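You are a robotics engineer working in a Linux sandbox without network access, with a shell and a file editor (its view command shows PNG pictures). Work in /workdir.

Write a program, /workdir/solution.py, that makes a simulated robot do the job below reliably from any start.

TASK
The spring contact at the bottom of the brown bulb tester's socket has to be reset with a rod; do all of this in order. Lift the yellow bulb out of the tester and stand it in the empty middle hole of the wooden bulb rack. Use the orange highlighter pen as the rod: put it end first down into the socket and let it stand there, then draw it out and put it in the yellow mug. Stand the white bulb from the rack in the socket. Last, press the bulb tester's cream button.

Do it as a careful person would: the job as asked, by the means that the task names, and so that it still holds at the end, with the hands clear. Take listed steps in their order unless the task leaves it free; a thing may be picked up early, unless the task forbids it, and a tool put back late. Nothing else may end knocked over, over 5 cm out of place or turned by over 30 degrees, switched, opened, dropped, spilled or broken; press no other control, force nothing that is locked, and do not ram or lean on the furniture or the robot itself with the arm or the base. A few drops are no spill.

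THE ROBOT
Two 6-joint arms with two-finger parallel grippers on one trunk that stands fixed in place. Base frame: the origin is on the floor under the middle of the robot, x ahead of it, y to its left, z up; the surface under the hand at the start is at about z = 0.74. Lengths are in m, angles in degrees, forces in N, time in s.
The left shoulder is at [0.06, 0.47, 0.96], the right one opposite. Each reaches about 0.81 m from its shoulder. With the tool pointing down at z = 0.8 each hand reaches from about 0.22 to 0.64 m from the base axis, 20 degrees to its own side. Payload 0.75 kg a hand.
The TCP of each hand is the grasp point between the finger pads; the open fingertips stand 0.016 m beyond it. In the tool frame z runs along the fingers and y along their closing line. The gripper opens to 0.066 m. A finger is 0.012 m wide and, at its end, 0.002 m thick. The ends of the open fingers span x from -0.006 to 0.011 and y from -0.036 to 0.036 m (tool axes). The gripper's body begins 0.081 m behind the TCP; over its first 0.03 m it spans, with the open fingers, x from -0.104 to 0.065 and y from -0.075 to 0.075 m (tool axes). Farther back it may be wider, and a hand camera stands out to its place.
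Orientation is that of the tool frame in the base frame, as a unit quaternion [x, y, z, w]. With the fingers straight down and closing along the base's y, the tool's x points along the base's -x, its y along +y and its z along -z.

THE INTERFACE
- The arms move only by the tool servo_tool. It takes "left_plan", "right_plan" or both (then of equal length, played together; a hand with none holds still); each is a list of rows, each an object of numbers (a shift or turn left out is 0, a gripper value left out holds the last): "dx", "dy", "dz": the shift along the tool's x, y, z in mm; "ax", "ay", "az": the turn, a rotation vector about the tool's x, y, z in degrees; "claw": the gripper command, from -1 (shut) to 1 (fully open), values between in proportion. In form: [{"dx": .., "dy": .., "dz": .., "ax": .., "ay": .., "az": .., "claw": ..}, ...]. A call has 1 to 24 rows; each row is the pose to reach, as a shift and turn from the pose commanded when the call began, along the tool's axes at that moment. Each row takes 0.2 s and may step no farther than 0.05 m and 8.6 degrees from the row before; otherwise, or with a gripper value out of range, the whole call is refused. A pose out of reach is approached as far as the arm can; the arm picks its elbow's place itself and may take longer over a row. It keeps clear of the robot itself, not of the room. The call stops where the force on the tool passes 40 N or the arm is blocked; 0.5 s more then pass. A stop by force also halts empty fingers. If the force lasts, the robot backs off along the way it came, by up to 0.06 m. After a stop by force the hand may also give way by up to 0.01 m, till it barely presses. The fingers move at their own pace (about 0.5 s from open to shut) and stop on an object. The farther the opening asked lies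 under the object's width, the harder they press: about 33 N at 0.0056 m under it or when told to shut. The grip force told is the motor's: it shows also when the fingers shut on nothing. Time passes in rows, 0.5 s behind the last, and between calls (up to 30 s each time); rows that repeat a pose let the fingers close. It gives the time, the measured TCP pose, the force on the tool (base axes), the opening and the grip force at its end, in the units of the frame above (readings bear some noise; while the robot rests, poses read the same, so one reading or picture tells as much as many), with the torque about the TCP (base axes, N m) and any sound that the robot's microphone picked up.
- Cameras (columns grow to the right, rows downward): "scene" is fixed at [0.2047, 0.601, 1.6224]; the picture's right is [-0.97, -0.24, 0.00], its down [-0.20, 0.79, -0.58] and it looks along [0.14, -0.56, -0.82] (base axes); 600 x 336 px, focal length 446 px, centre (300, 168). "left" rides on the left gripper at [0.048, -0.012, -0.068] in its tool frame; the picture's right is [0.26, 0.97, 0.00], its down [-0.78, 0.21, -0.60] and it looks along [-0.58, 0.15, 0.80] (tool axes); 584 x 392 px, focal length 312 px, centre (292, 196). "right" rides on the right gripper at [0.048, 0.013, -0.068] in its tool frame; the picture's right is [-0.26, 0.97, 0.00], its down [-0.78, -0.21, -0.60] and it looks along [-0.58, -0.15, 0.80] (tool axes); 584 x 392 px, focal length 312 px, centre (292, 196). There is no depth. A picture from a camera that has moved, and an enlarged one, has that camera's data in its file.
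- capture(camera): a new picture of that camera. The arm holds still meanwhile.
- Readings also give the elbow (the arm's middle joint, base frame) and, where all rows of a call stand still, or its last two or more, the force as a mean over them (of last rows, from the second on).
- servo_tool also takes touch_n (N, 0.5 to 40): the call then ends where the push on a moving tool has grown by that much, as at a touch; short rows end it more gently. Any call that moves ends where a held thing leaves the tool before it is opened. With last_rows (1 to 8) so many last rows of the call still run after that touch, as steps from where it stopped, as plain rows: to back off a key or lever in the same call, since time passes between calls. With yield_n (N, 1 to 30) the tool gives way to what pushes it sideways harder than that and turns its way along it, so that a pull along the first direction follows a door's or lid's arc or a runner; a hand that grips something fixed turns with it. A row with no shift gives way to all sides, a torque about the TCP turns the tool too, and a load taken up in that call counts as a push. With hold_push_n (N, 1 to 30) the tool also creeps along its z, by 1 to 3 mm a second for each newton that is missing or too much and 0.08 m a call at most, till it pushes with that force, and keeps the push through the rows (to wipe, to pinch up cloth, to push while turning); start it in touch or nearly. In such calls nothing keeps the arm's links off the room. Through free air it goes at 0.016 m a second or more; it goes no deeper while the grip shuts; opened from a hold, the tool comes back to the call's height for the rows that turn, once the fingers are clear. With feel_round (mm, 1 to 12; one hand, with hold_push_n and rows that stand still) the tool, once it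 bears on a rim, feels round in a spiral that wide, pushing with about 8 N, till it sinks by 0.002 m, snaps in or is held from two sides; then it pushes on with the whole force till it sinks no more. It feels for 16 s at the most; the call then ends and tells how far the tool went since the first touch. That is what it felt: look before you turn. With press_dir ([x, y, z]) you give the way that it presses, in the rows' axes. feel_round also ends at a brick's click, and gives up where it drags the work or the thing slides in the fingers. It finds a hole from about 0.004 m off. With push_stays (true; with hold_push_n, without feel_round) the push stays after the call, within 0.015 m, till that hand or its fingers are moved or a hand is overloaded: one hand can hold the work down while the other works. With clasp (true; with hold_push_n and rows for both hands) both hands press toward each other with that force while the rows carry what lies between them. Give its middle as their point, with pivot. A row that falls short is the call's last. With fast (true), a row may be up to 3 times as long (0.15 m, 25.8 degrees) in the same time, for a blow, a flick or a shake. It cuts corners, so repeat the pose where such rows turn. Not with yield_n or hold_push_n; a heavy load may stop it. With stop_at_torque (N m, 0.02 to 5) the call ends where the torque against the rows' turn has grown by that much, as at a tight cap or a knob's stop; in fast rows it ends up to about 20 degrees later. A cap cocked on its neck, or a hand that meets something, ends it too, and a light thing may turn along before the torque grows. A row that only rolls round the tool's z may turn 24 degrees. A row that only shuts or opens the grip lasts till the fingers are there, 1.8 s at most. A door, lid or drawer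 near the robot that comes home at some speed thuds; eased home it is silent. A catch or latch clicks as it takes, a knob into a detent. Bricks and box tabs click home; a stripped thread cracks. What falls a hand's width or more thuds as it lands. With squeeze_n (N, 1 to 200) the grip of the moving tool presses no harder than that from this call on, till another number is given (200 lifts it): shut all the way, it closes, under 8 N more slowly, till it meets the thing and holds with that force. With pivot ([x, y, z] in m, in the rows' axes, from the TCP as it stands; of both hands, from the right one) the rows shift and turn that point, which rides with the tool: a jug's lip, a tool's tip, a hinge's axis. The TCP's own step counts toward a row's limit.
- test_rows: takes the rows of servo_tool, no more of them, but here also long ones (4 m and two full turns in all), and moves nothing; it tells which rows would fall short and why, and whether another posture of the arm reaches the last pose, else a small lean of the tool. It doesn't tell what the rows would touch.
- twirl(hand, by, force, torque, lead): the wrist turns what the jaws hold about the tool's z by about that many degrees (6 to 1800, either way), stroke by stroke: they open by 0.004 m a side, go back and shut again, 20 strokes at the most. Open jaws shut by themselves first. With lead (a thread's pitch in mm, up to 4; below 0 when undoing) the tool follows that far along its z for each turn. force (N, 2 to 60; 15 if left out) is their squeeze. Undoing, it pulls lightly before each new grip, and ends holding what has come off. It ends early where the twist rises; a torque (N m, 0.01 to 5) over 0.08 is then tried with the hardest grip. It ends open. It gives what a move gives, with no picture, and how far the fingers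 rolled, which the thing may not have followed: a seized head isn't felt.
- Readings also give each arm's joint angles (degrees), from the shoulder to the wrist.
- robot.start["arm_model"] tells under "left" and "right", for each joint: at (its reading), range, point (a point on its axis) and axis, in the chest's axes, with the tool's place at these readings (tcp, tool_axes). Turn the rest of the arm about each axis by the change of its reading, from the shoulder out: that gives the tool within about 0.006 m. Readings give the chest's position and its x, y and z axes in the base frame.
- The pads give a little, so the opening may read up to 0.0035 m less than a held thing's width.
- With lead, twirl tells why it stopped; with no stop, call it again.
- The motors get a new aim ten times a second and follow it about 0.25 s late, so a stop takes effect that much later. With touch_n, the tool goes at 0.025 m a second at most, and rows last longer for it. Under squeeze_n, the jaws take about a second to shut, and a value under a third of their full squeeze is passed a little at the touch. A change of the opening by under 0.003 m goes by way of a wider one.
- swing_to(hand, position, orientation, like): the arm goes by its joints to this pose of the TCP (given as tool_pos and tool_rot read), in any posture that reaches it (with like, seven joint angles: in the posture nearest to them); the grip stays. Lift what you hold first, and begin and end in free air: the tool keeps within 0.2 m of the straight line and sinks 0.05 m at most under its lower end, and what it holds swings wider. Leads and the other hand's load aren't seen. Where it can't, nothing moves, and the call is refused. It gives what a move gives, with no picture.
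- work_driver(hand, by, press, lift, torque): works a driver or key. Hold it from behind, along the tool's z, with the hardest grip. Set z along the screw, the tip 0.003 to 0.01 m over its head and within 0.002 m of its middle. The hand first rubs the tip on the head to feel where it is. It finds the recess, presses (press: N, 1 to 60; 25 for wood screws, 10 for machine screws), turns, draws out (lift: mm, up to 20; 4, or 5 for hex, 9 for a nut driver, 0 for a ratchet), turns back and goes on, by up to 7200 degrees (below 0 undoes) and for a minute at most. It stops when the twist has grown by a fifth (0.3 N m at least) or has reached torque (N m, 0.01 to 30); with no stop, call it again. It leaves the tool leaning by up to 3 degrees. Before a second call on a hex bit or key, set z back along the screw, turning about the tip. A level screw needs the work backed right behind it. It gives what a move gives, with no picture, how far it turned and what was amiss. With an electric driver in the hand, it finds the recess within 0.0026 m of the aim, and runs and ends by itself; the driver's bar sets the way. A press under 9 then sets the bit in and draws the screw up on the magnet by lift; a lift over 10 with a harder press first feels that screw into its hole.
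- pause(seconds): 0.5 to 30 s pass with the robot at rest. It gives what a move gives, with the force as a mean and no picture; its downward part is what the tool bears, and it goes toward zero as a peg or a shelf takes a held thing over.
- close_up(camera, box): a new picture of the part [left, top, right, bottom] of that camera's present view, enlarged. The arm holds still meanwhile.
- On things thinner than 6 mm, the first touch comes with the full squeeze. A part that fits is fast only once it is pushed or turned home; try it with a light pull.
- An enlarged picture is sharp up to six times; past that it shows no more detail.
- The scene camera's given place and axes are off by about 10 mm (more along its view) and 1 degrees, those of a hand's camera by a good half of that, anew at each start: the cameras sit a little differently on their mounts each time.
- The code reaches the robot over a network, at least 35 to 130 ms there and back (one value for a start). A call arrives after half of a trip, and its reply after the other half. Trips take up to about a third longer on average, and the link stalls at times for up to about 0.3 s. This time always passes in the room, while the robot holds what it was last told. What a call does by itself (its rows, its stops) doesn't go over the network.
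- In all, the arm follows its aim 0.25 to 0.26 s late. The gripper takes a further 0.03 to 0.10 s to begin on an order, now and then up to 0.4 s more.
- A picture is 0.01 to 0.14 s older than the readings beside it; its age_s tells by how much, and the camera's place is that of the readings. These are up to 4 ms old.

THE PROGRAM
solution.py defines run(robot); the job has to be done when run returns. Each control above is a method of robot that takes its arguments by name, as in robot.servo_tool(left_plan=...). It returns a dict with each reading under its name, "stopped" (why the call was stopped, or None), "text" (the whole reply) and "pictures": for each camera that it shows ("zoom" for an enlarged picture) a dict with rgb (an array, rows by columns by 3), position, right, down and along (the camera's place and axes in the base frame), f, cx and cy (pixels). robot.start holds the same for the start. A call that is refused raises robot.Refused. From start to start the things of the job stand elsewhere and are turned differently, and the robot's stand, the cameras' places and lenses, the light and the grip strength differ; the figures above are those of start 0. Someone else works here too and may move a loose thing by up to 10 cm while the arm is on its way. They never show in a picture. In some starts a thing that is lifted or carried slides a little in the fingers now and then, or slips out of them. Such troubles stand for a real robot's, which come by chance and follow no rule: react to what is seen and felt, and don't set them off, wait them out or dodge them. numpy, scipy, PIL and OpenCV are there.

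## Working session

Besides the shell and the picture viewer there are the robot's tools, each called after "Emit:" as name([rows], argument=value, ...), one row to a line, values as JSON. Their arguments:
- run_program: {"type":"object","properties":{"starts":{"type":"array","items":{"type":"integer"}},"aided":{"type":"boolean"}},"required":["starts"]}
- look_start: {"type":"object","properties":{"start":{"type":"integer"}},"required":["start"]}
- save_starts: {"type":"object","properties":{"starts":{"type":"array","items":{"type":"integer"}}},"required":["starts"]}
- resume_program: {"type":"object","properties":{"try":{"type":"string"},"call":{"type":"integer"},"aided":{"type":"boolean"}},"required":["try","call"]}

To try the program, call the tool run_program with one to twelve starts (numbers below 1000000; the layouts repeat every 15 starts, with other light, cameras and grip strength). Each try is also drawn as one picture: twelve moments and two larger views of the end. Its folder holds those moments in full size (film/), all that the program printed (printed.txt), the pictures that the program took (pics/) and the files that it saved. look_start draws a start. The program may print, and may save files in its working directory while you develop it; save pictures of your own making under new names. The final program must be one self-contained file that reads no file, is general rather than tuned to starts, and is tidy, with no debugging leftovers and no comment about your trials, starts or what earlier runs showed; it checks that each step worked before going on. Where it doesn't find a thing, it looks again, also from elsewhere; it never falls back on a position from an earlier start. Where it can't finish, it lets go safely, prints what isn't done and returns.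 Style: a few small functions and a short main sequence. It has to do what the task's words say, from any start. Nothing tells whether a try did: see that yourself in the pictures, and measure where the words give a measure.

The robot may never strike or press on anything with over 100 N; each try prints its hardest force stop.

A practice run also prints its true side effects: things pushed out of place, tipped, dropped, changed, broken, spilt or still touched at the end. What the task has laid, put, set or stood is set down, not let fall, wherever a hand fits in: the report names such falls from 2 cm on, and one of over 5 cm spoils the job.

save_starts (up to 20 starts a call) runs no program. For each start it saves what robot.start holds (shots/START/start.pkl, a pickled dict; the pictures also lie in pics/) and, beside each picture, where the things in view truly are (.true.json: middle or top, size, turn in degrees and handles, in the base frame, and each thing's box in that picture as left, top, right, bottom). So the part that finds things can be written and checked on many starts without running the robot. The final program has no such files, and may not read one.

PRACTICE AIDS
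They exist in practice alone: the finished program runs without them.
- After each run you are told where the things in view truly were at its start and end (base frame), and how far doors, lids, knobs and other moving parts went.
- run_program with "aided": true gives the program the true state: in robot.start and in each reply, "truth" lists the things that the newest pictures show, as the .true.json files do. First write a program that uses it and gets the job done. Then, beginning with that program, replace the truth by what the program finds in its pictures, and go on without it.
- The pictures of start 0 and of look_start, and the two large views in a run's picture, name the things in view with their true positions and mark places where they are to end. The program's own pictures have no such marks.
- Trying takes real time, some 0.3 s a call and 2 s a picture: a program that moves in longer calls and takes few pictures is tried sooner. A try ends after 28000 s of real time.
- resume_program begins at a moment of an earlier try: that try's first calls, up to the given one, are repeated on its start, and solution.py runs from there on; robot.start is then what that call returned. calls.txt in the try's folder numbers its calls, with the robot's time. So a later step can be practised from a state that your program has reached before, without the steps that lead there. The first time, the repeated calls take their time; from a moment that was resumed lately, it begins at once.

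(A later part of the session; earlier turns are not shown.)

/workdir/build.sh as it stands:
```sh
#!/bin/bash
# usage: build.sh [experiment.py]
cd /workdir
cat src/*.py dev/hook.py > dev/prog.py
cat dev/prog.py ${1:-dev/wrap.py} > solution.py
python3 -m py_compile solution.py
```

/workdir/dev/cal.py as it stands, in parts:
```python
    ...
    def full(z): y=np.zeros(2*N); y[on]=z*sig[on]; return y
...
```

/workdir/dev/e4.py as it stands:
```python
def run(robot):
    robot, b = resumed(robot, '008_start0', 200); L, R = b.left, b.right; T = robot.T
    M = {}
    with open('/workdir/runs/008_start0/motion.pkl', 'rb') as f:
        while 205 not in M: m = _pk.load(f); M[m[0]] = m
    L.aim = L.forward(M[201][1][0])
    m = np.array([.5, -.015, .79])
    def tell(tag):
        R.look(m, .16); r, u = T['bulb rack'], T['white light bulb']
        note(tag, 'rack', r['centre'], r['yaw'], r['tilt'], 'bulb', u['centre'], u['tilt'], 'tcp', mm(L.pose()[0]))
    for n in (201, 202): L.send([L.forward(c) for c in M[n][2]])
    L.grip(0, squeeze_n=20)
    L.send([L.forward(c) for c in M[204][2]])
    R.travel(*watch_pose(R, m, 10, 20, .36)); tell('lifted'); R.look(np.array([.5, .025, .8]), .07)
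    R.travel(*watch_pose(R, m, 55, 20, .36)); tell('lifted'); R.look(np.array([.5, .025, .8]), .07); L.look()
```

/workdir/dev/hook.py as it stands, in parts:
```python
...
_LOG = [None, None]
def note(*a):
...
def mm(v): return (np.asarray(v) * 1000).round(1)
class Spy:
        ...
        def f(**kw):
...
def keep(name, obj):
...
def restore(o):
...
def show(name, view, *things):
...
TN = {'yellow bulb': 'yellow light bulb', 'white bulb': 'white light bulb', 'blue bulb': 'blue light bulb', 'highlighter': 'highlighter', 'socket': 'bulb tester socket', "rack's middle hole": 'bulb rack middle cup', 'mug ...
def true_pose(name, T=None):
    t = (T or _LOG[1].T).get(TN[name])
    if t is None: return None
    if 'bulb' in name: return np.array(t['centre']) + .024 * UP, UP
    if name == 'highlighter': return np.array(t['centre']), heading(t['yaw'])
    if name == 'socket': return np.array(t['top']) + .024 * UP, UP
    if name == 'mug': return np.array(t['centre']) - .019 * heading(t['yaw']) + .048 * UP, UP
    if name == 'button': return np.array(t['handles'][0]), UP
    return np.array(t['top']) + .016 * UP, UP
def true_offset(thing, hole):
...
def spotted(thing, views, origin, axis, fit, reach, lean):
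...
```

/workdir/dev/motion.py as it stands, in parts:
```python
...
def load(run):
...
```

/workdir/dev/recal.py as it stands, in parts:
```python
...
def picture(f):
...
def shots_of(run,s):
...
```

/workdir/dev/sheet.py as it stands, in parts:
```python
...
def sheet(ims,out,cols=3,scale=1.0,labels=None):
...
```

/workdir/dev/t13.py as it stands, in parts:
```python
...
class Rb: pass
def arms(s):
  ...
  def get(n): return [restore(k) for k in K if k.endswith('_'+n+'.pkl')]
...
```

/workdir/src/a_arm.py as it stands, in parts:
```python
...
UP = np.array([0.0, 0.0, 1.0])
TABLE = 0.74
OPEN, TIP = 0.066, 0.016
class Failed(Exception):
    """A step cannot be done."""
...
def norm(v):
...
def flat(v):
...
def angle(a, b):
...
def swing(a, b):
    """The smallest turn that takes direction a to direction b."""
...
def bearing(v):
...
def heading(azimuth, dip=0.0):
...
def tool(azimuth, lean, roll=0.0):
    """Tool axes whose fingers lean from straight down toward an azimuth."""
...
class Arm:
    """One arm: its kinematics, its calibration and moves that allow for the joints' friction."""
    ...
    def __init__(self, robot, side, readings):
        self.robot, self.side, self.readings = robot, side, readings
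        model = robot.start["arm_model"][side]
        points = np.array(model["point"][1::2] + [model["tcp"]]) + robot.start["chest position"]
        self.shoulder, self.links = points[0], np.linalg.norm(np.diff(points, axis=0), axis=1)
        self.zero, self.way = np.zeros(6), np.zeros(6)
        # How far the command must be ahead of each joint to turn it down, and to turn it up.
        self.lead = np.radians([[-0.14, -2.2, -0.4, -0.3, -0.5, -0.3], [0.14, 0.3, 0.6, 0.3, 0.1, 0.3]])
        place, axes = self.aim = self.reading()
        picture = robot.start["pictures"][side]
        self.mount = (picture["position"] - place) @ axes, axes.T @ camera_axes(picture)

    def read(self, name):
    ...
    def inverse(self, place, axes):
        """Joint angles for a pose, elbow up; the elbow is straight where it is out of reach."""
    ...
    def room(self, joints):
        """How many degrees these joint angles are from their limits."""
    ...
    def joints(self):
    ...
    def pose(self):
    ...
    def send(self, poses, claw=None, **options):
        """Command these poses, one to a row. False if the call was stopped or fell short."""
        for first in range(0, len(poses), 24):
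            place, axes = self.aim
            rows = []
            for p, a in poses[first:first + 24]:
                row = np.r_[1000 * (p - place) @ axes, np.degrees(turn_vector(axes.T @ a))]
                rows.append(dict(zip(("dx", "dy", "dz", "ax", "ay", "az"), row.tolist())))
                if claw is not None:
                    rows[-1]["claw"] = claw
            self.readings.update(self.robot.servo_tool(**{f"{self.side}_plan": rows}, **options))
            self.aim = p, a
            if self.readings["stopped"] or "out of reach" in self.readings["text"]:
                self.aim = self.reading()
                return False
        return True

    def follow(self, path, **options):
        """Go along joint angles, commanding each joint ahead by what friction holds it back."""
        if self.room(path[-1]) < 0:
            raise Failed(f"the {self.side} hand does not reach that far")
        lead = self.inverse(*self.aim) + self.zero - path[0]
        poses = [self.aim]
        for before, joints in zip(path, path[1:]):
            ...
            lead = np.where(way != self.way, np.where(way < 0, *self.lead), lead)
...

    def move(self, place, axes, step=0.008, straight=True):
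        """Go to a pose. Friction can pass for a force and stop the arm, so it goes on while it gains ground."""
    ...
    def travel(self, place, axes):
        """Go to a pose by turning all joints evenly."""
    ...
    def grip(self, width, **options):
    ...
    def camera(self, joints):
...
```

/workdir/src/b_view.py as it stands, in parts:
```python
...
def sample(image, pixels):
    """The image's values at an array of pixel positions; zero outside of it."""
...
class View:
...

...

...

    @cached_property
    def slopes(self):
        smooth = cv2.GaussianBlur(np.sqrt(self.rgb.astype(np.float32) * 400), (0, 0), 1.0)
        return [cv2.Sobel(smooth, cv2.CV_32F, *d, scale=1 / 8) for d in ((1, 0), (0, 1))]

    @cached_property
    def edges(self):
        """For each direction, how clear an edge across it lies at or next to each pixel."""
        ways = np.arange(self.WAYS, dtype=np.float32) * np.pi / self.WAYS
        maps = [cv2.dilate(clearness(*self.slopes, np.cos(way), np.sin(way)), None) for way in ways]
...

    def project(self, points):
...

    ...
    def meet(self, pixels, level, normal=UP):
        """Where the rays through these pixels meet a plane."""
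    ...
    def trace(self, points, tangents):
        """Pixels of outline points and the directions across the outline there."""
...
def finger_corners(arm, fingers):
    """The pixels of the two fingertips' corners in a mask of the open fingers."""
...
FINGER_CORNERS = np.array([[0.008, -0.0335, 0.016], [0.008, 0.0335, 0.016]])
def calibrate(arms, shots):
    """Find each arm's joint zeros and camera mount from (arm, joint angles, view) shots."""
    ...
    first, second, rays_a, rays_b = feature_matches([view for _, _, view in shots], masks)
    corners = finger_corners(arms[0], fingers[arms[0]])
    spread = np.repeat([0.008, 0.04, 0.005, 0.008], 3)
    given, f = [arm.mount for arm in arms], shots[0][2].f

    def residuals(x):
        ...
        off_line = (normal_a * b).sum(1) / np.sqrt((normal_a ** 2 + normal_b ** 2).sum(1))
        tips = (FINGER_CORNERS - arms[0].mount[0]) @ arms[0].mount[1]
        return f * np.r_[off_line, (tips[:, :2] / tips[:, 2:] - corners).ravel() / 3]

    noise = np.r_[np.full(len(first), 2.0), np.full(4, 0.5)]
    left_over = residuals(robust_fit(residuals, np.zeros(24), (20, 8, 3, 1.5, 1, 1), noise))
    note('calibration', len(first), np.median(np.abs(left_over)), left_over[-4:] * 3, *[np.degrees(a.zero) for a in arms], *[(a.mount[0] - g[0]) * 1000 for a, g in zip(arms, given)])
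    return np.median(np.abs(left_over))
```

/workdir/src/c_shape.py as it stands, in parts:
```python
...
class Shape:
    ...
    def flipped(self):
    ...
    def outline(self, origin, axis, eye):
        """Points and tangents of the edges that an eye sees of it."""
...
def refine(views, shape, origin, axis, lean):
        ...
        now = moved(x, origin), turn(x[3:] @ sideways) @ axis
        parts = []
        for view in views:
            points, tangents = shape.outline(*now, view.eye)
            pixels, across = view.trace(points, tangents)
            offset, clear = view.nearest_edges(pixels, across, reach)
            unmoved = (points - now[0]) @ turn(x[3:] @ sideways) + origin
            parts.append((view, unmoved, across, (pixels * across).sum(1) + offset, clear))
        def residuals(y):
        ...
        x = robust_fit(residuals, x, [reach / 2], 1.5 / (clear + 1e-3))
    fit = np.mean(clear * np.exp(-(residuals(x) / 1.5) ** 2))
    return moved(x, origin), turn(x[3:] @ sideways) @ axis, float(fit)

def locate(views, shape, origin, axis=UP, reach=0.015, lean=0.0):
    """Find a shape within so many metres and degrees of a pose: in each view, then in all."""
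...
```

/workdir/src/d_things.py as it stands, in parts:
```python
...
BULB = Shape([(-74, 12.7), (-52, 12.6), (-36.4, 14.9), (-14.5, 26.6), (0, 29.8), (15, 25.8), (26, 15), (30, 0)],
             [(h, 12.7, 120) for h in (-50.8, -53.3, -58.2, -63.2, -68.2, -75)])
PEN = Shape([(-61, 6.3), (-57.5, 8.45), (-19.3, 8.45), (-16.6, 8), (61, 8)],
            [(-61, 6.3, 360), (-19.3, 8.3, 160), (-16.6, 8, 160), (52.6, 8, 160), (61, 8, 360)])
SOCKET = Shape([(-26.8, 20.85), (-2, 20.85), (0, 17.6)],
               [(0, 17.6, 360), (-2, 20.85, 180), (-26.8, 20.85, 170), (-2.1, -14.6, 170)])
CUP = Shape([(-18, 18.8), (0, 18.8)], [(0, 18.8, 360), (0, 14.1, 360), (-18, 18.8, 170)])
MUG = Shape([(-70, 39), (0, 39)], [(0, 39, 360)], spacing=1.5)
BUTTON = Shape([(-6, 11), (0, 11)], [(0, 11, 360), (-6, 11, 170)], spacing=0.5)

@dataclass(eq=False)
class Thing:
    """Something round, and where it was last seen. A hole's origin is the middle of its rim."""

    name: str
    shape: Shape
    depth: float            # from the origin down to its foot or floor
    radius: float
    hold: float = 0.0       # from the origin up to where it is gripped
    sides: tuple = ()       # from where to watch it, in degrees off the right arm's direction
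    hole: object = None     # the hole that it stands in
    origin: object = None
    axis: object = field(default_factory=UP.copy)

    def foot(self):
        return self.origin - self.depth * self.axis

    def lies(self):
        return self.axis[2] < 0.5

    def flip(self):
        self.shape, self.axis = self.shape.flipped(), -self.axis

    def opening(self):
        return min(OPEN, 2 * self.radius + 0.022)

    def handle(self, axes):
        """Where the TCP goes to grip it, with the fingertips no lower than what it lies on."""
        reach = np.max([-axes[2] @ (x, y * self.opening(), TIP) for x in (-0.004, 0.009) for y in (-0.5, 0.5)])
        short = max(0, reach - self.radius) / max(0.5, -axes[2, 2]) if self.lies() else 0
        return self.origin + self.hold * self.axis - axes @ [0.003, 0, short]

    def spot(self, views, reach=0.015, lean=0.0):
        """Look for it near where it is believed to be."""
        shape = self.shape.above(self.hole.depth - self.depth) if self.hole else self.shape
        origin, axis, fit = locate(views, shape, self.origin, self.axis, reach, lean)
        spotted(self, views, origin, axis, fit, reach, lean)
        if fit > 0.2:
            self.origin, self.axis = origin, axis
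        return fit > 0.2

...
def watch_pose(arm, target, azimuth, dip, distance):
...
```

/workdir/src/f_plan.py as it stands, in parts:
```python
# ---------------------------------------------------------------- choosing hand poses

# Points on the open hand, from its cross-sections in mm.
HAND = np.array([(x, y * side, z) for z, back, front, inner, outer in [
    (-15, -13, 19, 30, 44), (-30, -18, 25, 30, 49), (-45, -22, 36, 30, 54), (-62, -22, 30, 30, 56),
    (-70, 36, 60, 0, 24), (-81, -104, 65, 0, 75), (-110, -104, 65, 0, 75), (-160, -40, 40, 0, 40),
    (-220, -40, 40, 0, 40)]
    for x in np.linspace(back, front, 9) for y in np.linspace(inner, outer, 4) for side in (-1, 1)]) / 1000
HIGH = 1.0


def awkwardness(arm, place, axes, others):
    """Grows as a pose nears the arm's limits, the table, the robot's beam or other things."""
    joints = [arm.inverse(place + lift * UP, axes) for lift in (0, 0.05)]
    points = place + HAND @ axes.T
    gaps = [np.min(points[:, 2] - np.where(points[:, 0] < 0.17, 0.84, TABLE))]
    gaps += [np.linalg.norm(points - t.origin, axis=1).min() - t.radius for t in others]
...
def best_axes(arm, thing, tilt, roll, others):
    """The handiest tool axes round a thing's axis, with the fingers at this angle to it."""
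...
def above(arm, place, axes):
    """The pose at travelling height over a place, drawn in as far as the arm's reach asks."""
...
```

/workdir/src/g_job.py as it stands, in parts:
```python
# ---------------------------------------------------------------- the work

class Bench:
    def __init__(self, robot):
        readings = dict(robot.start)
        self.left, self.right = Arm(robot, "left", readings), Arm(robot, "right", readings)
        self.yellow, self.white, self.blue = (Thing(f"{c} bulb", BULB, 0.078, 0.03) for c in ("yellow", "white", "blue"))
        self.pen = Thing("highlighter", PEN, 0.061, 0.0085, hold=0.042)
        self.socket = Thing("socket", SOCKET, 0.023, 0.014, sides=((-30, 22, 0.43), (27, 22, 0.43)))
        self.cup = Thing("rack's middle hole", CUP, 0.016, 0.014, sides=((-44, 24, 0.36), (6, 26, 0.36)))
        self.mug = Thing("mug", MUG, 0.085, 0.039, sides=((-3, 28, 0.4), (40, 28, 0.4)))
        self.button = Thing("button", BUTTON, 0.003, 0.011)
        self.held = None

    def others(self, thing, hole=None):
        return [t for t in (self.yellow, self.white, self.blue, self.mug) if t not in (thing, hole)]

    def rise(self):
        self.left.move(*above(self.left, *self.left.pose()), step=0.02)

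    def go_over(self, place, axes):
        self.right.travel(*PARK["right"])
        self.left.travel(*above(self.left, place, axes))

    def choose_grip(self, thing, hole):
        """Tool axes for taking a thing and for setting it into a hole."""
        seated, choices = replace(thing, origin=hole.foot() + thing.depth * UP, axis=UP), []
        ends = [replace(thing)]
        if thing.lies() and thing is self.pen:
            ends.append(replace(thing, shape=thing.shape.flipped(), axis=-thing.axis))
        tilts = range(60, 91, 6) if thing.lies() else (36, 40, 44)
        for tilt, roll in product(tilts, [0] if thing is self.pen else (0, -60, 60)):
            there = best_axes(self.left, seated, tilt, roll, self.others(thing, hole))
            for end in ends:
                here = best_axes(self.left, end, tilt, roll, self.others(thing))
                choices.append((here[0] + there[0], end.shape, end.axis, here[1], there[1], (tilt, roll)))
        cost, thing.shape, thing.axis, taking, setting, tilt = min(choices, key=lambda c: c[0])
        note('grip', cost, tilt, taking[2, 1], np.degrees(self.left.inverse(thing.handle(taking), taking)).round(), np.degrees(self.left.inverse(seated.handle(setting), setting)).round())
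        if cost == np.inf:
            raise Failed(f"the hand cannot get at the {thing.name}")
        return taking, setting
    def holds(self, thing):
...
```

View /workdir/view/a.png

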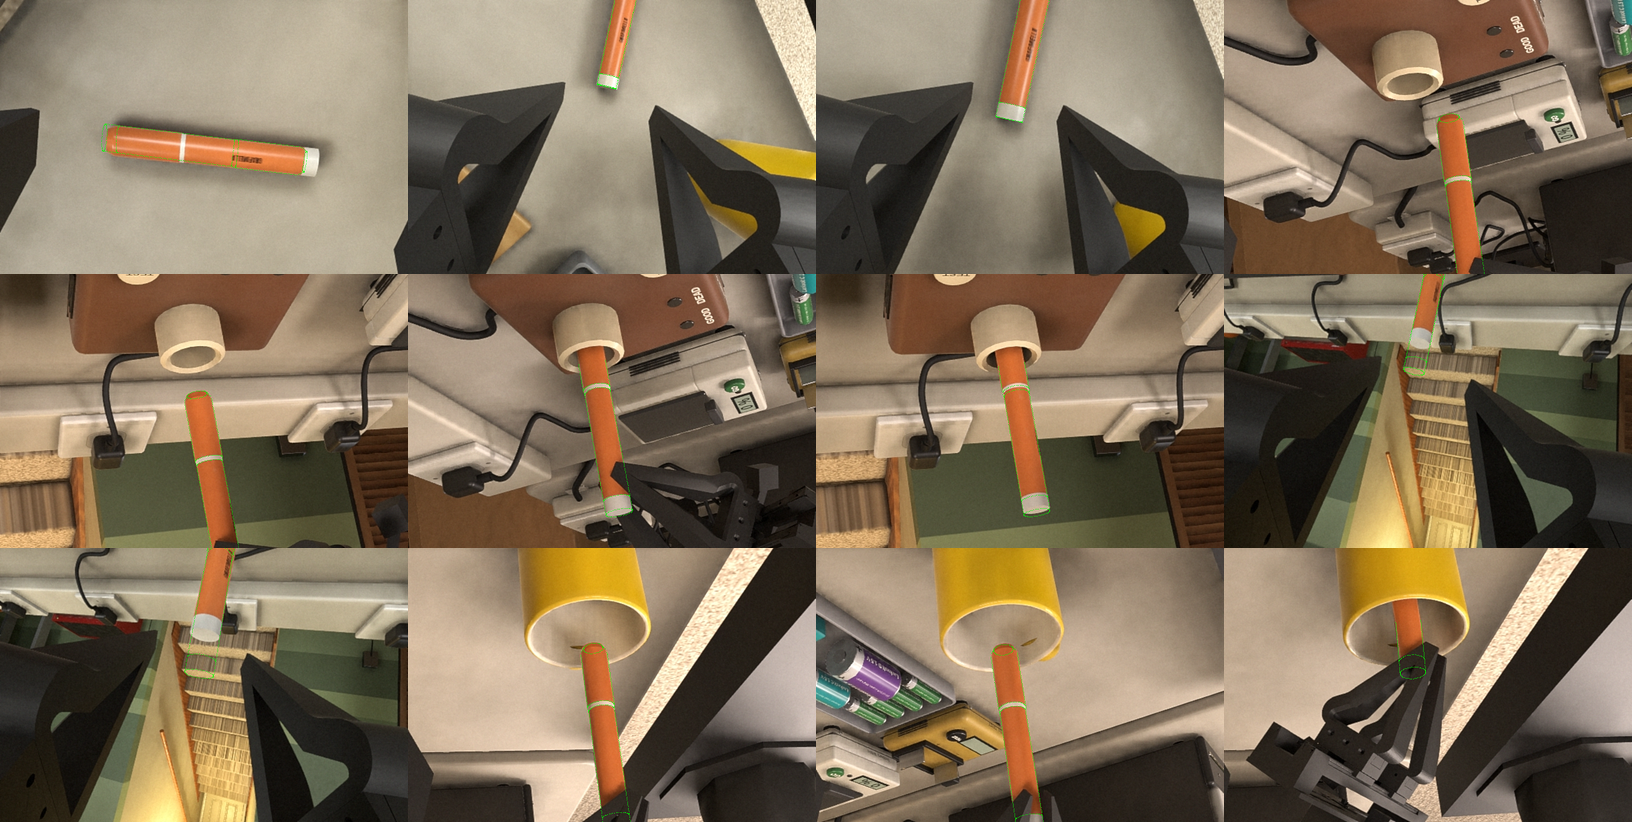

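```bash
cd /workdir && python3 - <<'E'
import re
p='src/a_arm.py'; s=open(p).read()
s=s.replace("""        self.zero, self.way = np.zeros(6), np.zeros(6)
""","""        self.zero, self.way, self.clicked = np.zeros(6), np.zeros(6), False
""")
s=s.replace("""            self.aim = p, a
            if self.readings""","""            self.aim = p, a
            self.clicked |= "click" in self.readings["text"]
            if self.readings""")
s=s.replace("""        lead = self.inverse(*self.aim) + self.zero - path[0]
""","""        lead = np.clip(self.inverse(*self.aim) + self.zero - path[0], self.lead[0] - 0.012, self.lead[1] + 0.012)
""")
open(p,'w').write(s)

p='src/b_view.py'; s=open(p).read()
s=s.replace('''    @cached_property
    def slopes(self):''','''    @cached_property
    def colours(self):
        """Hue, saturation and value, with the pale bench top taken as white."""
        smooth = cv2.GaussianBlur(self.rgb.astype(np.float32), (0, 0), 1.0)
        white = np.median(smooth[smooth.min(2) >= np.percentile(smooth.min(2), 75)], axis=0)
        return cv2.cvtColor(smooth / white, cv2.COLOR_RGB2HSV)

    @cached_property
    def slopes(self):''')
s=s.replace("""    corners = finger_corners(arms[0], fingers[arms[0]])
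""","""    corners = np.vstack([finger_corners(arm, fingers[arm]) for arm in arms])
""")
s=s.replace("""        tips = (FINGER_CORNERS - arms[0].mount[0]) @ arms[0].mount[1]
""","""        tips = np.vstack([(FINGER_CORNERS - arm.mount[0]) @ arm.mount[1] for arm in arms])
""")
s=s.replace("np.full(4, 0.5)","np.full(corners.size, 0.5)").replace("left_over[-4:] * 3","(left_over[-8:] * 3).round(1)")
open(p,'w').write(s)

p='src/c_shape.py'; s=open(p).read()
s=s.replace("""            points, tangents = shape.outline(*now, view.eye)
            pixels, across = view.trace(points, tangents)
""","""            points, tangents = shape.outline(*now, view.eye)
            pixels, across = view.trace(points, tangents)
            in_view += np.all((pixels > 0) & (pixels < view.size), axis=1).sum()
""").replace("""        parts = []
""","""        parts, in_view = [], 0
""").replace("""    fit = np.mean(clear * np.exp(-(residuals(x) / 1.5) ** 2))
""","""    fit = clear @ np.exp(-(residuals(x) / 1.5) ** 2) / max(in_view, 0.6 * len(clear))
""")
open(p,'w').write(s)

p='src/d_things.py'; s=open(p).read()
head=s[:s.index('@dataclass')]
open(p,'w').write(head+'''@dataclass
class Patch:
    """A patch of colour that gives a thing away: its ranges of hue, saturation, value and size."""

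    colour: tuple
    level: float
    length: tuple
    width: tuple
    reach: float            # how far from its middle the thing may be

    BENCH = np.mgrid[0.12:0.85:0.002, -0.45:0.55:0.002, 0:1].squeeze().T

    def covers(self, view, points):
        return sample(cv2.inRange(view.colours, *np.transpose(self.colour)), view.project(points)) > 127

    def places(self, view):
        """The middle and the long direction of each such patch in a picture."""
        plan = self.covers(view, self.BENCH + self.level * UP).astype(np.uint8)
        plan = cv2.morphologyEx(cv2.morphologyEx(plan, cv2.MORPH_OPEN, None), cv2.MORPH_CLOSE, np.ones((7, 7)))
        for border in cv2.findContours(plan, cv2.RETR_EXTERNAL, cv2.CHAIN_APPROX_SIMPLE)[0]:
            points = self.BENCH[border[:, 0, 1], border[:, 0, 0], :2]
            middle, (a, b), azimuth = cv2.minAreaRect(points.astype(np.float32))
            if self.length[0] < max(a, b) < self.length[1] and self.width[0] < min(a, b) < self.width[1]:
                yield np.r_[middle, 0], heading(azimuth + 90 * (a < b))


AMBER = Patch(((36, 46), (0.6, 1), (0.3, 1.1)), TABLE + 0.125, (0.05, 0.13), (0.04, 0.08), 0.03)
BLUE = Patch(((210, 245), (0.35, 1), (0.1, 0.7)), TABLE + 0.08, (0.05, 0.13), (0.04, 0.08), 0.03)
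ORANGE = Patch(((14, 27), (0.52, 1), (0.55, 2)), TABLE + 0.008, (0.09, 0.15), (0.007, 0.03), 0.02)
YELLOW = Patch(((43, 58), (0.45, 1), (0.35, 2)), TABLE + 0.07, (0.06, 0.18), (0.025, 0.13), 0.06)
BROWN = Patch(((15, 28), (0.3, 0.56), (0.3, 0.85)), TABLE + 0.05, (0.1, 0.22), (0.09, 0.2), 0.08)
WOOD = Patch(((29, 40), (0.28, 0.62), (0.4, 1.3)), TABLE + 0.01, (0.19, 0.26), (0.04, 0.11), 0.025)


@dataclass(eq=False)
class Thing:
    """Something round, and where it was last seen. A hole's origin is the middle of its rim."""

    name: str
    shape: Shape
    patch: Patch
    height: float           # of the origin over the bench, where it is sought
    depth: float            # from the origin down to its foot or floor
    radius: float
    hold: float = 0.0       # from the origin up to where it is gripped
    play: float = 0.0015    # how far off a hole's middle a thing may go in
    sides: tuple = ()       # from where to watch a hole: degrees off the right arm's direction, dip, distance
    opposite: object = None  # the thing at the other end of the same patch
    hole: object = None     # the hole that it stands in
    origin: object = None
    axis: object = field(default_factory=UP.copy)

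    def foot(self):
        return self.origin - self.depth * self.axis

    def lies(self):
        return self.axis[2] < 0.5

    def stands_in(self, hole):
        offset = self.foot() - hole.foot()
        return norm(flat(offset)) < hole.radius and offset[2] < 0.006

    def opening(self):
        return min(OPEN, 2 * self.radius + 0.024)

    def handle(self, axes):
        """Where the TCP goes to grip it, with the fingertips no lower than what it lies on."""
        reach = np.max([-axes[2] @ (x, y * self.opening(), TIP) for x in (-0.004, 0.009) for y in (-0.5, 0.5)])
        short = max(0, reach - self.radius) / max(0.5, -axes[2, 2]) if self.lies() else 0
        return self.origin + self.hold * self.axis - axes @ [0.003, 0, short]

    def spot(self, views, reach, lean=0.0):
        """Look for it near where it is believed to be."""
        shape = self.shape.above(self.hole.depth - self.depth) if self.hole else self.shape
        origin, axis, fit = locate(views, shape, self.origin, self.axis, reach, lean)
        spotted(self, views, origin, axis, fit, reach, lean)
        if fit > 0.22:
            self.origin, self.axis = origin, axis
        return fit > 0.22

    def find(self, arm, view):
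        """Look for it anywhere in a view: by its patch first, then closely by its shape."""
        found, level, lying = [], TABLE + self.height, self.height < self.depth
        for middle, along in self.patch.places(view):
            if self.opposite:
                middle += flat(middle - self.opposite.origin)
            near = arm.look(middle + level * UP, 0.2)
            for axis in (along, -along) if lying else [UP]:
                origin, axis, fit = locate([near], self.shape, middle + level * UP, axis, self.patch.reach, 6 * lying)
                found_one(self, view, near, middle + level * UP, origin, axis, fit)
                found.append((fit, near.meet(near.project(origin), level), axis))
        fit, origin, axis = max(found, key=lambda f: f[0], default=(0, None, None))
        if fit > 0.3:
            self.origin, self.axis = origin, axis
        return fit > 0.3


''')
open('src/e_poses.py','w').write('''# ---------------------------------------------------------------- choosing hand poses

# TCP position, then the tool's azimuth, lean and roll.
SURVEY = {
    "right": [(0.28, -0.05, 1.05, 30, 5, 0), (0.35, -0.05, 1.05, 30, 30, 50), (0.35, -0.08, 1.05, 30, 30, -50),
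              (0.38, 0.05, 1.0, 25, 40, 0), (0.55, -0.17, 1.0, 80, 40, 0), (0.36, -0.24, 0.98, 65, 30, 0),
              (0.27, -0.05, 0.98, 10, 30, 0), (0.3, -0.28, 1.08, 50, 5, 0)],
    "left": [(0.45, 0.25, 1.1, -80, 5, 0), (0.4, 0.2, 1.08, -30, 30, 60), (0.4, 0.17, 1.08, -30, 30, -60),
             (0.55, 0.22, 1.0, -30, 30, 0), (0.4, 0.12, 0.98, -45, 25, 0), (0.3, 0.1, 0.98, -20, 10, 0),
             (0.3, 0.1, 1.1, 0, 0, 0), (0.25, 0.28, 1.1, -60, 0, 0)]}
LOOKOUTS = [(0.38, -0.08, 1.06, 42, 0), (0.33, -0.2, 1.1, 100, -5), (0.3, -0.05, 1.06, 100, 0),
            (0.25, -0.12, 1.08, 45, -12), (0.47, -0.2, 1.08, 80, 0), (0.33, -0.32, 1.08, 100, 0)]
PARK = {"left": (0.33, 0.36, 1.07, -20, 10), "right": (0.33, -0.38, 1.07, 20, 10)}
HIGH = 1.0

''')
p='src/f_plan.py'; s=open(p).read()
s=s[s.index('# Points on the open hand'):].replace("HIGH = 1.0\n","")
s=s.replace("def awkwardness",'''def pose_of(row):
    return np.array(row[:3]), tool(*row[3:])


def awkwardness''')
s+='''def watch_pose(arm, target, side, dip, distance):
    """A pose from which the hand's camera sees a target between the fingers."""
    azimuth = bearing(target - arm.shoulder) + side
    axes = tool(azimuth + 10, 62 - dip)
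    places = [target - d * heading(azimuth, dip) - axes @ arm.mount[0] for d in np.arange(distance, 0.7, 0.02)]
    return max(places, key=lambda place: min(8, arm.room(arm.inverse(place, axes)))), axes


'''
open(p,'w').write(s)

open('src/g_job.py','w').write('''# ---------------------------------------------------------------- the work

class Bench:
    def __init__(self, robot):
        readings = dict(robot.start)
        self.left, self.right = Arm(robot, "left", readings), Arm(robot, "right", readings)
        self.socket = Thing("socket", SOCKET, BROWN, 0.078, 0.023, 0.014, sides=((27, 22, 0.43), (-30, 22, 0.43)))
        self.cup = Thing("rack's middle hole", CUP, WOOD, 0.026, 0.016, 0.014, sides=((6, 26, 0.36), (-44, 24, 0.36)))
        self.mug = Thing("mug", MUG, YELLOW, 0.095, 0.085, 0.039, play=0.006, sides=((40, 28, 0.4), (-3, 28, 0.4)))
        self.button = Thing("button", BUTTON, BROWN, 0.056, 0.003, 0.011)
        self.pen = Thing("highlighter", PEN, ORANGE, 0.008, 0.061, 0.0085, hold=0.042)
        self.blue = Thing("blue bulb", BULB, BLUE, 0.088, 0.078, 0.03)
        self.yellow = Thing("yellow bulb", BULB, AMBER, 0.133, 0.078, 0.03, hole=self.socket)
        self.white = Thing("white bulb", BULB, WOOD, 0.088, 0.078, 0.03, opposite=self.blue,
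                           hole=replace(self.cup, name="rack's end hole", opposite=self.blue))
        self.held = None

    # ---- seeing

    def survey(self):
        """Calibrate both arms from pictures of the bench, then find the things on it."""
        self.park(self.left)
        shots = []
        for arm in (self.right, self.left):
            for row in SURVEY[arm.side]:
                arm.travel(*pose_of(row))
                view = arm.look()
                shots.append((arm, arm.joints(), view))
        calibrate((self.left, self.right), shots)
        self.seek(self.blue)
        self.seek(self.yellow, self.white, self.cup, self.button, self.mug)

    def seek(self, *things):
        """Look for things from one place after another."""
        self.park(self.left)
        missing = things
        for row in LOOKOUTS:
            self.right.travel(*pose_of(row))
            view = self.right.look()
            missing = [thing for thing in missing if not thing.find(self.right, view)]
            if not missing:
                break
        else:
            raise Failed(f"the {missing[0].name} is not to be seen")
        for thing in things:
            if thing.hole:
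                thing.hole.origin = thing.foot() + thing.hole.depth * UP

    def watch(self, thing, hole, lean=15):
        """See from two sides how a thing stands against a hole, whose place is taken as given."""
        views, middle, hand = [], hole.origin + 0.045 * UP, []
        for side in hole.sides:
            self.right.travel(*watch_pose(self.right, middle, *side))
            views.append(self.right.look(middle, 0.17))
            hand.append(self.left.pose()[0])
            seen = replace(hole)
            if not seen.spot(views[-1:], 0.025):
                return False
            views[-1].eye += hole.origin - seen.origin
        views[0].eye += hand[1] - hand[0]
        hole.sides = hole.sides[::-1]
        seen = thing.spot(views, 0.03, lean)
        note('watch', mm(thing.foot() - hole.origin), angle(thing.axis, UP), 'true', true_offset(thing, hole), self.left.read('wrist_force'))
        return seen

    # ---- moving

    def rise(self, arm):
        if arm.pose()[0][2] < HIGH - 0.02:
            arm.move(*above(arm, *arm.pose()), step=0.02)

    def park(self, arm):
        self.rise(arm)
        arm.travel(*pose_of(PARK[arm.side]))

    def go_over(self, arm, place, axes):
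        self.park(self.right if arm is self.left else self.left)
        self.rise(arm)
        arm.travel(*above(arm, place, axes))

    def approach(self, arm, thing, axes):
        """Bring the open hand before a thing, guided by the hand's own camera."""
        away = axes @ [1.8 * thing.hold, 0, -0.08]
        self.go_over(arm, thing.handle(axes) + away, axes)
        for part in (1, 0.5):
            arm.move(thing.handle(axes) + part * away, axes, step=0.012)
            if not thing.spot([arm.look()], 0.025, 6):
                return False
        return True

    def note_hold(self, arm, thing):
        """Remember how a thing sits in the hand."""
        place, axes = arm.pose()
        self.held = (thing.origin - place) @ axes, thing.axis @ axes

    def carry(self, arm, thing, foot, axes, step, tries=1):
        """Bring the held thing's foot to a place. False if the thing is lost."""
        for _ in range(tries):
            arm.move(foot - axes @ (self.held[0] - thing.depth * self.held[1]), axes, step)
            place, now = arm.pose()
            thing.origin, thing.axis = place + now @ self.held[0], now @ self.held[1]
            note('  carry', mm(thing.foot() - foot))
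            if norm((thing.foot() - foot) * [1, 1, 0.3]) < 0.001:
                break
        return holds(arm, thing)

    def release(self, arm):
        arm.grip(OPEN)
        place, axes = arm.pose()
        arm.move(place - 0.06 * axes[:, 2], axes)
        self.rise(arm)

    # ---- handling

    def others(self, *things):
        return [t for t in (self.yellow, self.white, self.blue, self.mug) if t not in things]

    def choose_grip(self, thing, hole):
        """Tool axes for taking a thing and for setting it into a hole."""
        seated, choices = replace(thing, origin=hole.foot() + thing.depth * UP, axis=UP), []
        ends = [replace(thing)]
        if thing.lies():
            ends.append(replace(thing, shape=thing.shape.flipped(), axis=-thing.axis))
        tilts = range(60, 91, 6) if thing.lies() else (36, 40, 44)
        for tilt, roll in product(tilts, [0] if thing is self.pen else (0, -60, 60)):
            there = best_axes(self.left, seated, tilt, roll, self.others(thing, hole))
            for end in ends:
                here = best_axes(self.left, end, tilt, roll, self.others(thing))
                choices.append((here[0] + there[0], end.shape, end.axis, here[1], there[1], (tilt, roll)))
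        cost, thing.shape, thing.axis, taking, setting, tilt = min(choices, key=lambda c: c[0])
        note('GRIP', thing.name, cost, tilt, taking[2, 1], np.degrees(self.left.inverse(thing.handle(taking), taking)).round(), np.degrees(self.left.inverse(seated.handle(setting), setting)).round())
        if cost == np.inf:
            raise Failed(f"the hand cannot get at the {thing.name}")
        return taking, setting

    def take(self, arm, thing, axes):
        """Grip a thing and lift it clear."""
        arm.grip(thing.opening())
        if not self.approach(arm, thing, axes):
            return False
        for _ in range(2):
            arm.move(thing.handle(axes), axes)
        note('take miss', mm(arm.pose()[0] - thing.handle(axes)), arm.read('wrist_force'))
        arm.grip(0, squeeze_n=200 if thing is self.pen else 20)
        self.note_hold(arm, thing)
        foot, hole = thing.foot(), thing.hole
        clear = foot + ((hole.depth + 0.012) * thing.axis if hole else 0.04 * UP)
        if not (holds(arm, thing) and self.carry(arm, thing, clear, axes, 0.004)):
            return False
        if hole and not (self.watch(thing, hole) and thing.foot()[2] > hole.origin[2]):
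            note('JAM')
            self.carry(arm, thing, foot, axes, 0.004)
            return False
        thing.hole = None
        return True

    def put(self, thing, hole, axes):
        """Lower the held thing into a hole, going in only once it is seen to be lined up."""
        self.go_over(self.left, hole.origin, axes)
        height, step, tries = 0.028, 0.012, 1
        for _ in range(10):
            axes = swing(axes @ self.held[1], UP) @ axes
            if not (holds(self.left, thing) and self.carry(self.left, thing, hole.origin + height * UP, axes, step, tries)):
                return False
            hidden = thing.origin[2] < hole.origin[2]
            if not (hidden or self.watch(thing, hole)):
                self.seek(hole)
                raise Failed('lost hole')
            self.note_hold(self.left, thing)
            if thing.stands_in(hole):
                thing.hole = hole
                return True
            offset = thing.foot() - hole.origin
            lined_up = norm(flat(offset)) < hole.play + 0.002 * (thing is self.pen) and offset[2] < 0.014
            height, step, tries = (-hole.depth, 0.004, 1) if lined_up or offset[2] < -0.005 else (0.006, 0.004, 3)
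        return False

    def rests_in(self, thing, hole):
        """Whether a thing is seen in a hole, with the hand away."""
        if hole is self.mug:
            mouth = hole.origin + np.mgrid[-0.03:0.03:30j, -0.03:0.03:30j, 0:1].squeeze().T
            n = thing.patch.covers(self.right.look(), mouth).sum()
            note('in mug', n)
            return n > 10
        return self.watch(thing, hole, 30) and thing.stands_in(hole)

    def transfer(self, thing, hole):
        """Move a thing into a hole, starting over whenever it is moved away or slips."""
        for _ in range(5):
            if not thing.hole:
                self.seek(thing)
            taking, setting = self.choose_grip(thing, hole)
            if self.take(self.left, thing, taking):
                self.put(thing, hole, setting)
            if holds(self.left, thing) and not thing.hole:
                raise Failed(f"the {thing.name} does not go into the {hole.name}")
            self.release(self.left)
            if thing.hole and not self.rests_in(thing, thing.hole):
                thing.hole = None
            note('END', thing.name, thing.hole and thing.hole.name)
            if thing.hole is hole:
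                return
        raise Failed(f"the {thing.name} keeps getting away")

    def press(self, button):
        """Push a button with the shut fingertips, a little farther each time, till it clicks."""
        arm = self.left
        for _ in range(3):
            axes = best_axes(arm, button, 36, 0, self.others())[1]
            if self.approach(arm, button, axes):
                arm.grip(0)
                touch, arm.clicked = button.origin - TIP * axes[:, 2], False
                for height in (0.012, 0.005, 0, -0.003, -0.006, -0.009, -0.012, -0.016):
                    arm.move(touch + height * UP, axes, step=0.004)
                    note('press', height, mm(arm.pose()[0] - touch), arm.read('wrist_force'), arm.clicked)
                    if arm.clicked:
                        break
                arm.move(touch + 0.03 * UP, axes)
                self.rise(arm)
                arm.grip(OPEN)
                if arm.clicked:
                    return
            self.seek(button)
        raise Failed("the button does not click")


def main(robot):
    bench = Bench(robot)
    robot.bench = bench
    steps = [("finding the things", bench.survey),
             ("standing the yellow bulb in the rack", bench.transfer, bench.yellow, bench.cup),
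             ("standing the highlighter in the socket", bench.transfer, bench.pen, bench.socket),
             ("putting the highlighter in the mug", bench.transfer, bench.pen, bench.mug),
             ("standing the white bulb in the socket", bench.transfer, bench.white, bench.socket),
             ("pressing the button", bench.press, bench.button)]
    for number, (_, step, *things) in enumerate(steps):
        try:
            step(*things)
        except (Failed, robot.Refused) as trouble:
            print(f"Not done, as {trouble}:", "; ".join(name for name, *_ in steps[number:]))
            return
    bench.park(bench.right)
    bench.park(bench.left)


''')
p='dev/hook.py'; s=open(p).read()
s=s.replace("t = (T or _LOG[1].T).get(TN[name])","t = (T or _LOG[1].T).get(TN.get(name))")
s+='''def found_one(thing, view, near, guess, origin, axis, fit):
    if _LOG[1] is None: print('found', thing.name, guess, mm(origin - guess), round(fit, 2)); return
    o = near.meet(near.project(origin), guess[2]); t = true_pose(thing.name)
    note('  find', thing.name, o, 'from guess', mm(o - guess), 'dz', mm(origin - o)[2], round(fit, 2), t and mm(o - t[0]))
    tag = thing.name.split()[0].replace("'s", ""); _LOG.append(0)
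    keep(f'{len(_LOG):03d}_find_' + tag, dict(views=[view, near], name=thing.name, guess=guess, got=(origin, axis, fit)))
    show(f'find_{tag}_{len(_LOG)}', near, (thing.shape, origin, axis))
_look = Arm.look
def _kept_look(self, at=None, span=0.16):
    v = _look(self, at, span)
    if at is None and self.side == 'right' and _LOG[1] and _LOG[1].n > 49: keep('whole', [v, dict(_LOG[1].T)])
    return v
Arm.look = _kept_look
'''
open(p,'w').write(s)
open('dev/wrap.py','w').write('''def run(robot):
    _pk.dump(dict(robot.start), open('start.pkl', 'wb'))
    main(Spy(robot))
''')
E
./build.sh && cat > dev/t25.py <<'E'
from t13 import *
class FA:
    def __init__(s,v): s.v=v
    def look(s,*a): return s.v
r=Rb(); r.start=pickle.load(open(f'/workdir/shots/0/start.pkl','rb')); b=Bench(r)
for run in ('007_start5','008_start0','008_start1','008_start2','008_start3'):
    views,T=restore(f'/workdir/runs/{run}/kept/049_survey.pkl')
    for t in (b.yellow,b.blue,b.cup,b.button,b.pen,b.mug):
        o=true_pose(t.name,T)[0]
        print(run[-1],t.name[:6],[(k,int(norm(flat(m-o))*1000)) for k,v in enumerate(views) for m,a in t.patch.places(v)])
E
cd dev && python3 t25.py
```

```text
5 yellow [(8, 18), (10, 13), (11, 18)]
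5 blue b [(0, 24), (1, 20), (7, 25), (8, 11), (9, 9), (12, 11), (13, 11), (15, 8)]
5 rack's [(0, 10), (5, 9), (6, 12), (7, 10), (8, 9), (9, 12), (12, 6), (13, 4), (15, 6)]
5 button [(0, 49), (1, 48), (1, 496), (2, 48), (4, 58), (7, 53), (8, 54), (8, 506), (10, 50), (12, 37), (12, 515), (13, 466), (14, 44), (15, 505)]
5 highli [(0, 18)]
5 mug [(0, 31), (1, 628), (2, 249), (2, 34), (4, 543), (4, 27), (5, 212), (9, 623), (10, 272), (11, 451), (12, 619), (14, 256), (14, 34), (15, 272), (15, 36), (15, 620)]
0 yellow [(9, 3), (10, 2), (11, 8), (14, 1)]
0 blue b [(1, 8), (5, 7), (7, 10), (8, 4), (9, 6)]
0 rack's [(0, 4), (1, 4), (5, 5), (6, 3), (7, 4), (8, 4), (9, 4), (12, 5), (13, 12), (15, 4)]
0 button [(0, 34), (0, 441), (1, 36), (2, 32), (3, 43), (4, 44), (5, 21), (6, 45), (7, 31), (7, 485), (8, 51), (8, 490), (9, 491), (10, 44), (12, 42), (12, 496), (13, 37), (14, 41), (15, 491)]
0 highli [(7, 4), (9, 6), (15, 6)]
0 mug [(0, 41), (3, 253), (4, 550), (5, 239), (5, 130), (6, 545), (6, 748), (7, 252), (7, 745), (9, 510), (9, 743), (10, 252), (12, 745), (13, 212), (15, 257)]
1 yellow [(9, 17), (10, 9), (11, 13), (14, 9)]
1 blue b [(1, 15), (5, 11), (7, 16), (8, 10), (9, 10)]
1 rack's [(0, 4), (1, 5), (5, 4), (6, 5), (7, 4), (8, 10), (9, 10), (12, 8), (13, 17), (15, 9)]
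1 button [(0, 42), (1, 44), (1, 475), (2, 41), (3, 63), (4, 51), (5, 38), (6, 33), (7, 37), (7, 504), (8, 59), (8, 486), (10, 52), (12, 50), (13, 45), (14, 49), (15, 487)]
1 highli [(7, 4), (15, 5)]
1 mug [(0, 32), (1, 612), (2, 273), (2, 462), (2, 34), (4, 554), (5, 234), (5, 50), (7, 264), (7, 647), (8, 623), (9, 483), (9, 623), (10, 294), (11, 492), (12, 622), (13, 254), (15, 318), (15, 45)]
2 yellow [(9, 1), (10, 2), (11, 3), (14, 4)]
2 blue b [(1, 8), (5, 5), (7, 10), (8, 2), (9, 3)]
2 rack's [(0, 6), (1, 5), (5, 6), (6, 5), (7, 4), (8, 6), (9, 6), (12, 5), (15, 5)]
2 button [(0, 38), (1, 40), (1, 474), (2, 34), (4, 41), (5, 29), (6, 37), (7, 27), (7, 513), (8, 52), (8, 486), (9, 488), (10, 47), (12, 44), (13, 39), (14, 42), (15, 22), (15, 489)]
2 highli [(0, 6), (5, 5), (8, 9), (9, 2), (14, 1), (15, 5)]
2 mug [(0, 46), (1, 689), (2, 209), (4, 500), (5, 190), (6, 546), (7, 215), (9, 471), (9, 704), (10, 222), (11, 471), (13, 180), (14, 38), (15, 230)]
3 yellow [(9, 4), (10, 5), (11, 8), (14, 6)]
3 blue b [(1, 12), (5, 6), (7, 12), (8, 4), (9, 4), (15, 6)]
3 rack's [(0, 1), (1, 1), (5, 4), (6, 1), (7, 2), (8, 5), (9, 5), (12, 4), (15, 4)]
3 button [(0, 39), (1, 40), (1, 477), (2, 35), (4, 49), (5, 30), (6, 33), (7, 32), (7, 500), (8, 54), (8, 488), (9, 488), (10, 49), (11, 67), (12, 46), (12, 494), (13, 42), (14, 48), (15, 490)]
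3 highli [(7, 1), (15, 1)]
3 mug [(0, 44), (2, 253), (4, 566), (5, 243), (6, 236), (6, 559), (7, 774), (9, 756), (10, 249), (11, 533), (12, 760), (13, 223), (15, 263), (15, 761)]
```

```bash
cd /workdir && cat > dev/t26.py <<'E'
from t13 import *
from sheet import sheet
def masks(v):
    im=(v.rgb*.5).astype(np.uint8)
    for p,c in ((WOOD,(255,255,255)),(BROWN,(255,0,255)),(YELLOW,(255,255,0)),(AMBER,(0,255,0)),(BLUE,(0,100,255)),(ORANGE,(255,0,0))):
        im[cv2.inRange(v.colours,*np.transpose(p.colour))>0]=c
    return im
if __name__=='__main__':
  out=[]
  for run in ('007_start5','008_start0','008_start3'):
    views,T=restore(f'/workdir/runs/{run}/kept/049_survey.pkl')
    out+=[masks(views[k]) for k in (0,2,7)]
    print([sample(views[k].colours,views[k].project(true_pose('yellow bulb',T)[0][None,None])).round(2).ravel() for k in (0,2,3,7)])
  sheet(out,'/workdir/view/a.png',3,.8)
E
cd dev && python3 t26.py
```

```text
[array([41.85,  0.89,  0.73], dtype=float32), array([42.55,  0.88,  0.94], dtype=float32), array([42.07,  0.86,  0.98], dtype=float32), array([42.96,  0.85,  0.63], dtype=float32)]
[array([33.11,  0.31,  0.98], dtype=float32), array([37.86,  0.6 ,  0.97], dtype=float32), array([36.3 ,  0.38,  1.09], dtype=float32), array([40.88,  0.72,  0.68], dtype=float32)]
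[array([39.7 ,  0.68,  0.85], dtype=float32), array([40.32,  0.75,  1.01], dtype=float32), array([40.08,  0.55,  1.02], dtype=float32), array([41.25,  0.84,  0.7 ], dtype=float32)]
```

View /workdir/view/a.png

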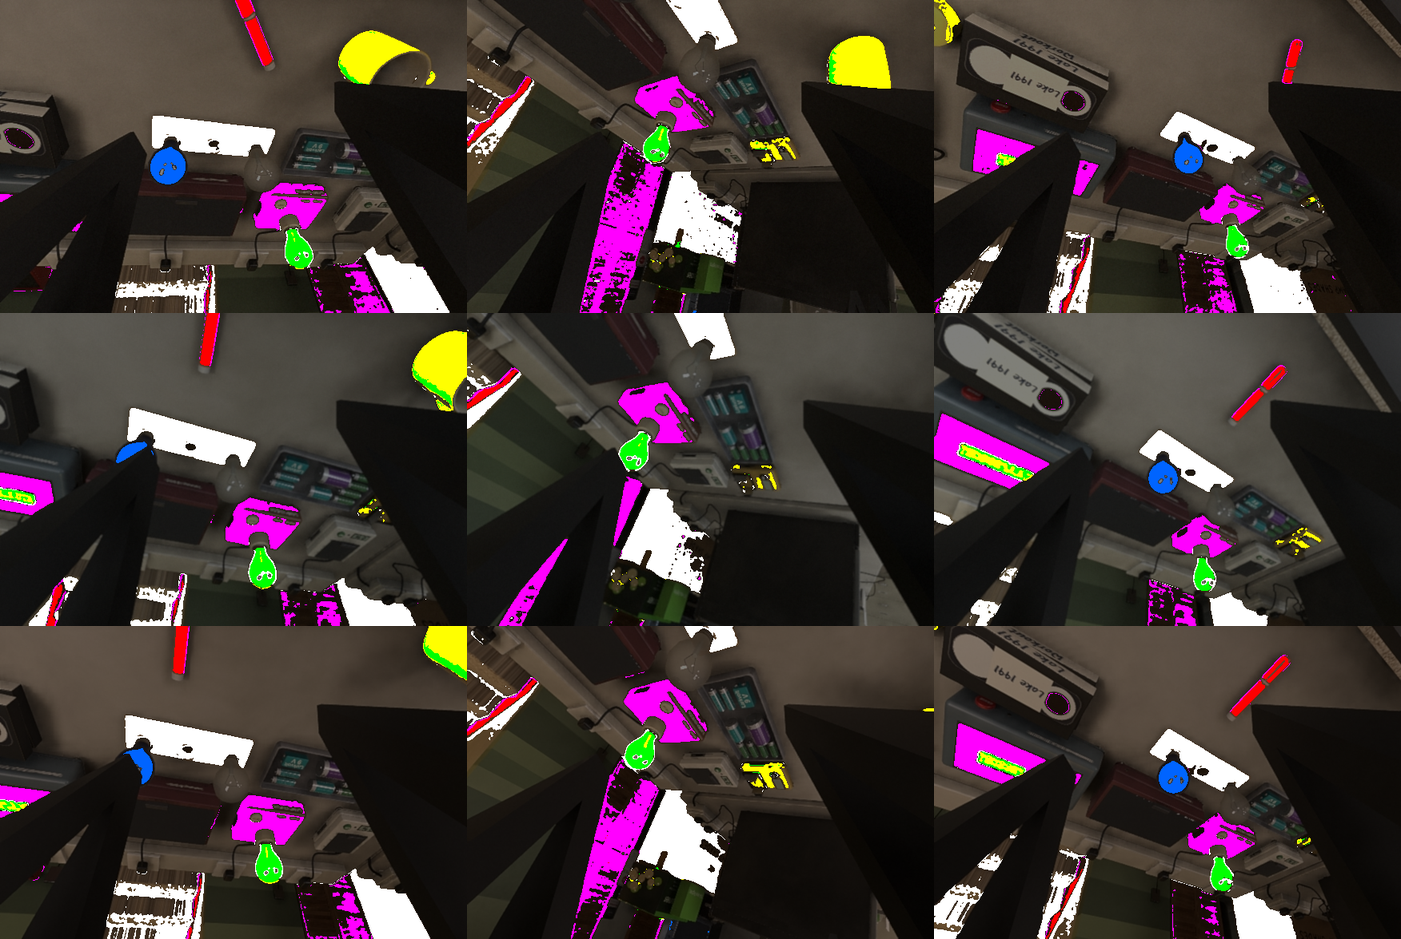

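```bash
cd /workdir && sed -i 's/(0.05, 0.13), (0.04, 0.08), 0.03)/(0.05, 0.2), (0.04, 0.09), 0.03)/' src/d_things.py && sed -i 's/thing.spot(\[arm.look()\], 0.025, 6)/thing.spot([arm.look()], 0.032 * part, 6)/' src/g_job.py && ./build.sh && cd dev && python3 t25.py | grep yellow && python3 - <<'E'
import sys; sys.argv=['x']
from recal import *
for run in ('008_start0','008_start1','008_start2','008_start3','007_start5'):
    s=int(run.split('start')[1]); L,R,shots=shots_of(run,s)
    for a,j,v in shots: v.eye,v.axes=a.camera(j)
    calibrate((L,R),shots)
E
```

```text
5 yellow [(0, 25), (1, 23), (8, 18), (10, 13), (11, 18), (12, 19), (14, 11)]
0 yellow [(0, 3), (1, 6), (2, 5), (3, 1), (7, 5), (9, 3), (10, 2), (11, 8), (14, 1)]
1 yellow [(0, 11), (2, 14), (7, 9), (9, 17), (10, 9), (11, 13), (14, 9)]
2 yellow [(0, 5), (2, 6), (3, 7), (7, 5), (9, 1), (10, 2), (11, 3), (14, 4)]
3 yellow [(0, 7), (2, 10), (3, 9), (7, 6), (9, 4), (10, 5), (11, 8), (14, 6)]
 calibration 1078 0.3198 [  0.1  -0.3  -0.3   0.  -15.1 -11.   -0.5  -0.4] [ 0.0948 -0.198   0.3607 -0.5151 -0.0474  0.508 ] [-0.0977 -0.0654  0.0455  0.0755  0.7874 -3.7906] [0.4336 2.9334 4.9391] [-1.1159 -4.5059  7.1258]
 calibration 966 0.3363 [ 0.1 -1.1 -0.5  0.6 -0.3 -0.5  0.2  0.5] [ 0.2467  0.0225 -0.0349  0.5781 -1.3761 -0.8813] [-0.4086 -0.0719 -0.2948  1.8411 -2.0019  3.2761] [-6.7296  4.0934  5.0843] [-2.4713 -4.8781  1.5376]
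 calibration 826 0.3157 [-0.1  0.1  0.2 -0.2 -0.  -0.3  0.1  0.3] [ 0.4391  0.003   0.1013 -0.6191  0.8037  0.7101] [ 0.4341  0.0501  0.0293 -0.2317 -1.3514  1.0119] [ 1.4061 -6.7786 -0.3828] [-10.2626  -2.471    6.5146]
 calibration 1010 0.3234 [ 0.1 -0.6  0.6 -0.3  0.1 -0.3 -0.   1.1] [ 1.0464  0.0041 -0.2385 -1.7104  0.9565 -0.4435] [ 1.4439  0.2363 -0.225  -2.4415 -2.024   1.3303] [-0.4642  2.6226 -0.0737] [-5.0546  3.4098  5.0084]
 calibration 723 0.3981 [-1.2  0.3  0.7 -0.4  0.1  0.  -0.2 -0.2] [ 0.2189 -0.1634  0.008  -1.2843 -2.9616  3.5921] [-0.8802 -0.2809 -0.062   2.7808 -2.337   2.7718] [  6.4549  -0.4665 -14.7035] [-4.291  -2.4055 10.3165]
```

```bash
cd /workdir && sed -i 's/(0.3, -0.28, 1.08, 50, 5, 0)\]/(0.3, -0.28, 1.08, 50, 5, 0), (0.27, -0.2, 1.0, 85, -10, 0)]/' src/e_poses.py && sed -i 's/_LOG\[1\].n > 49/_LOG[1].n > 52/' dev/hook.py && ./build.sh
```

```text
(no output)
```

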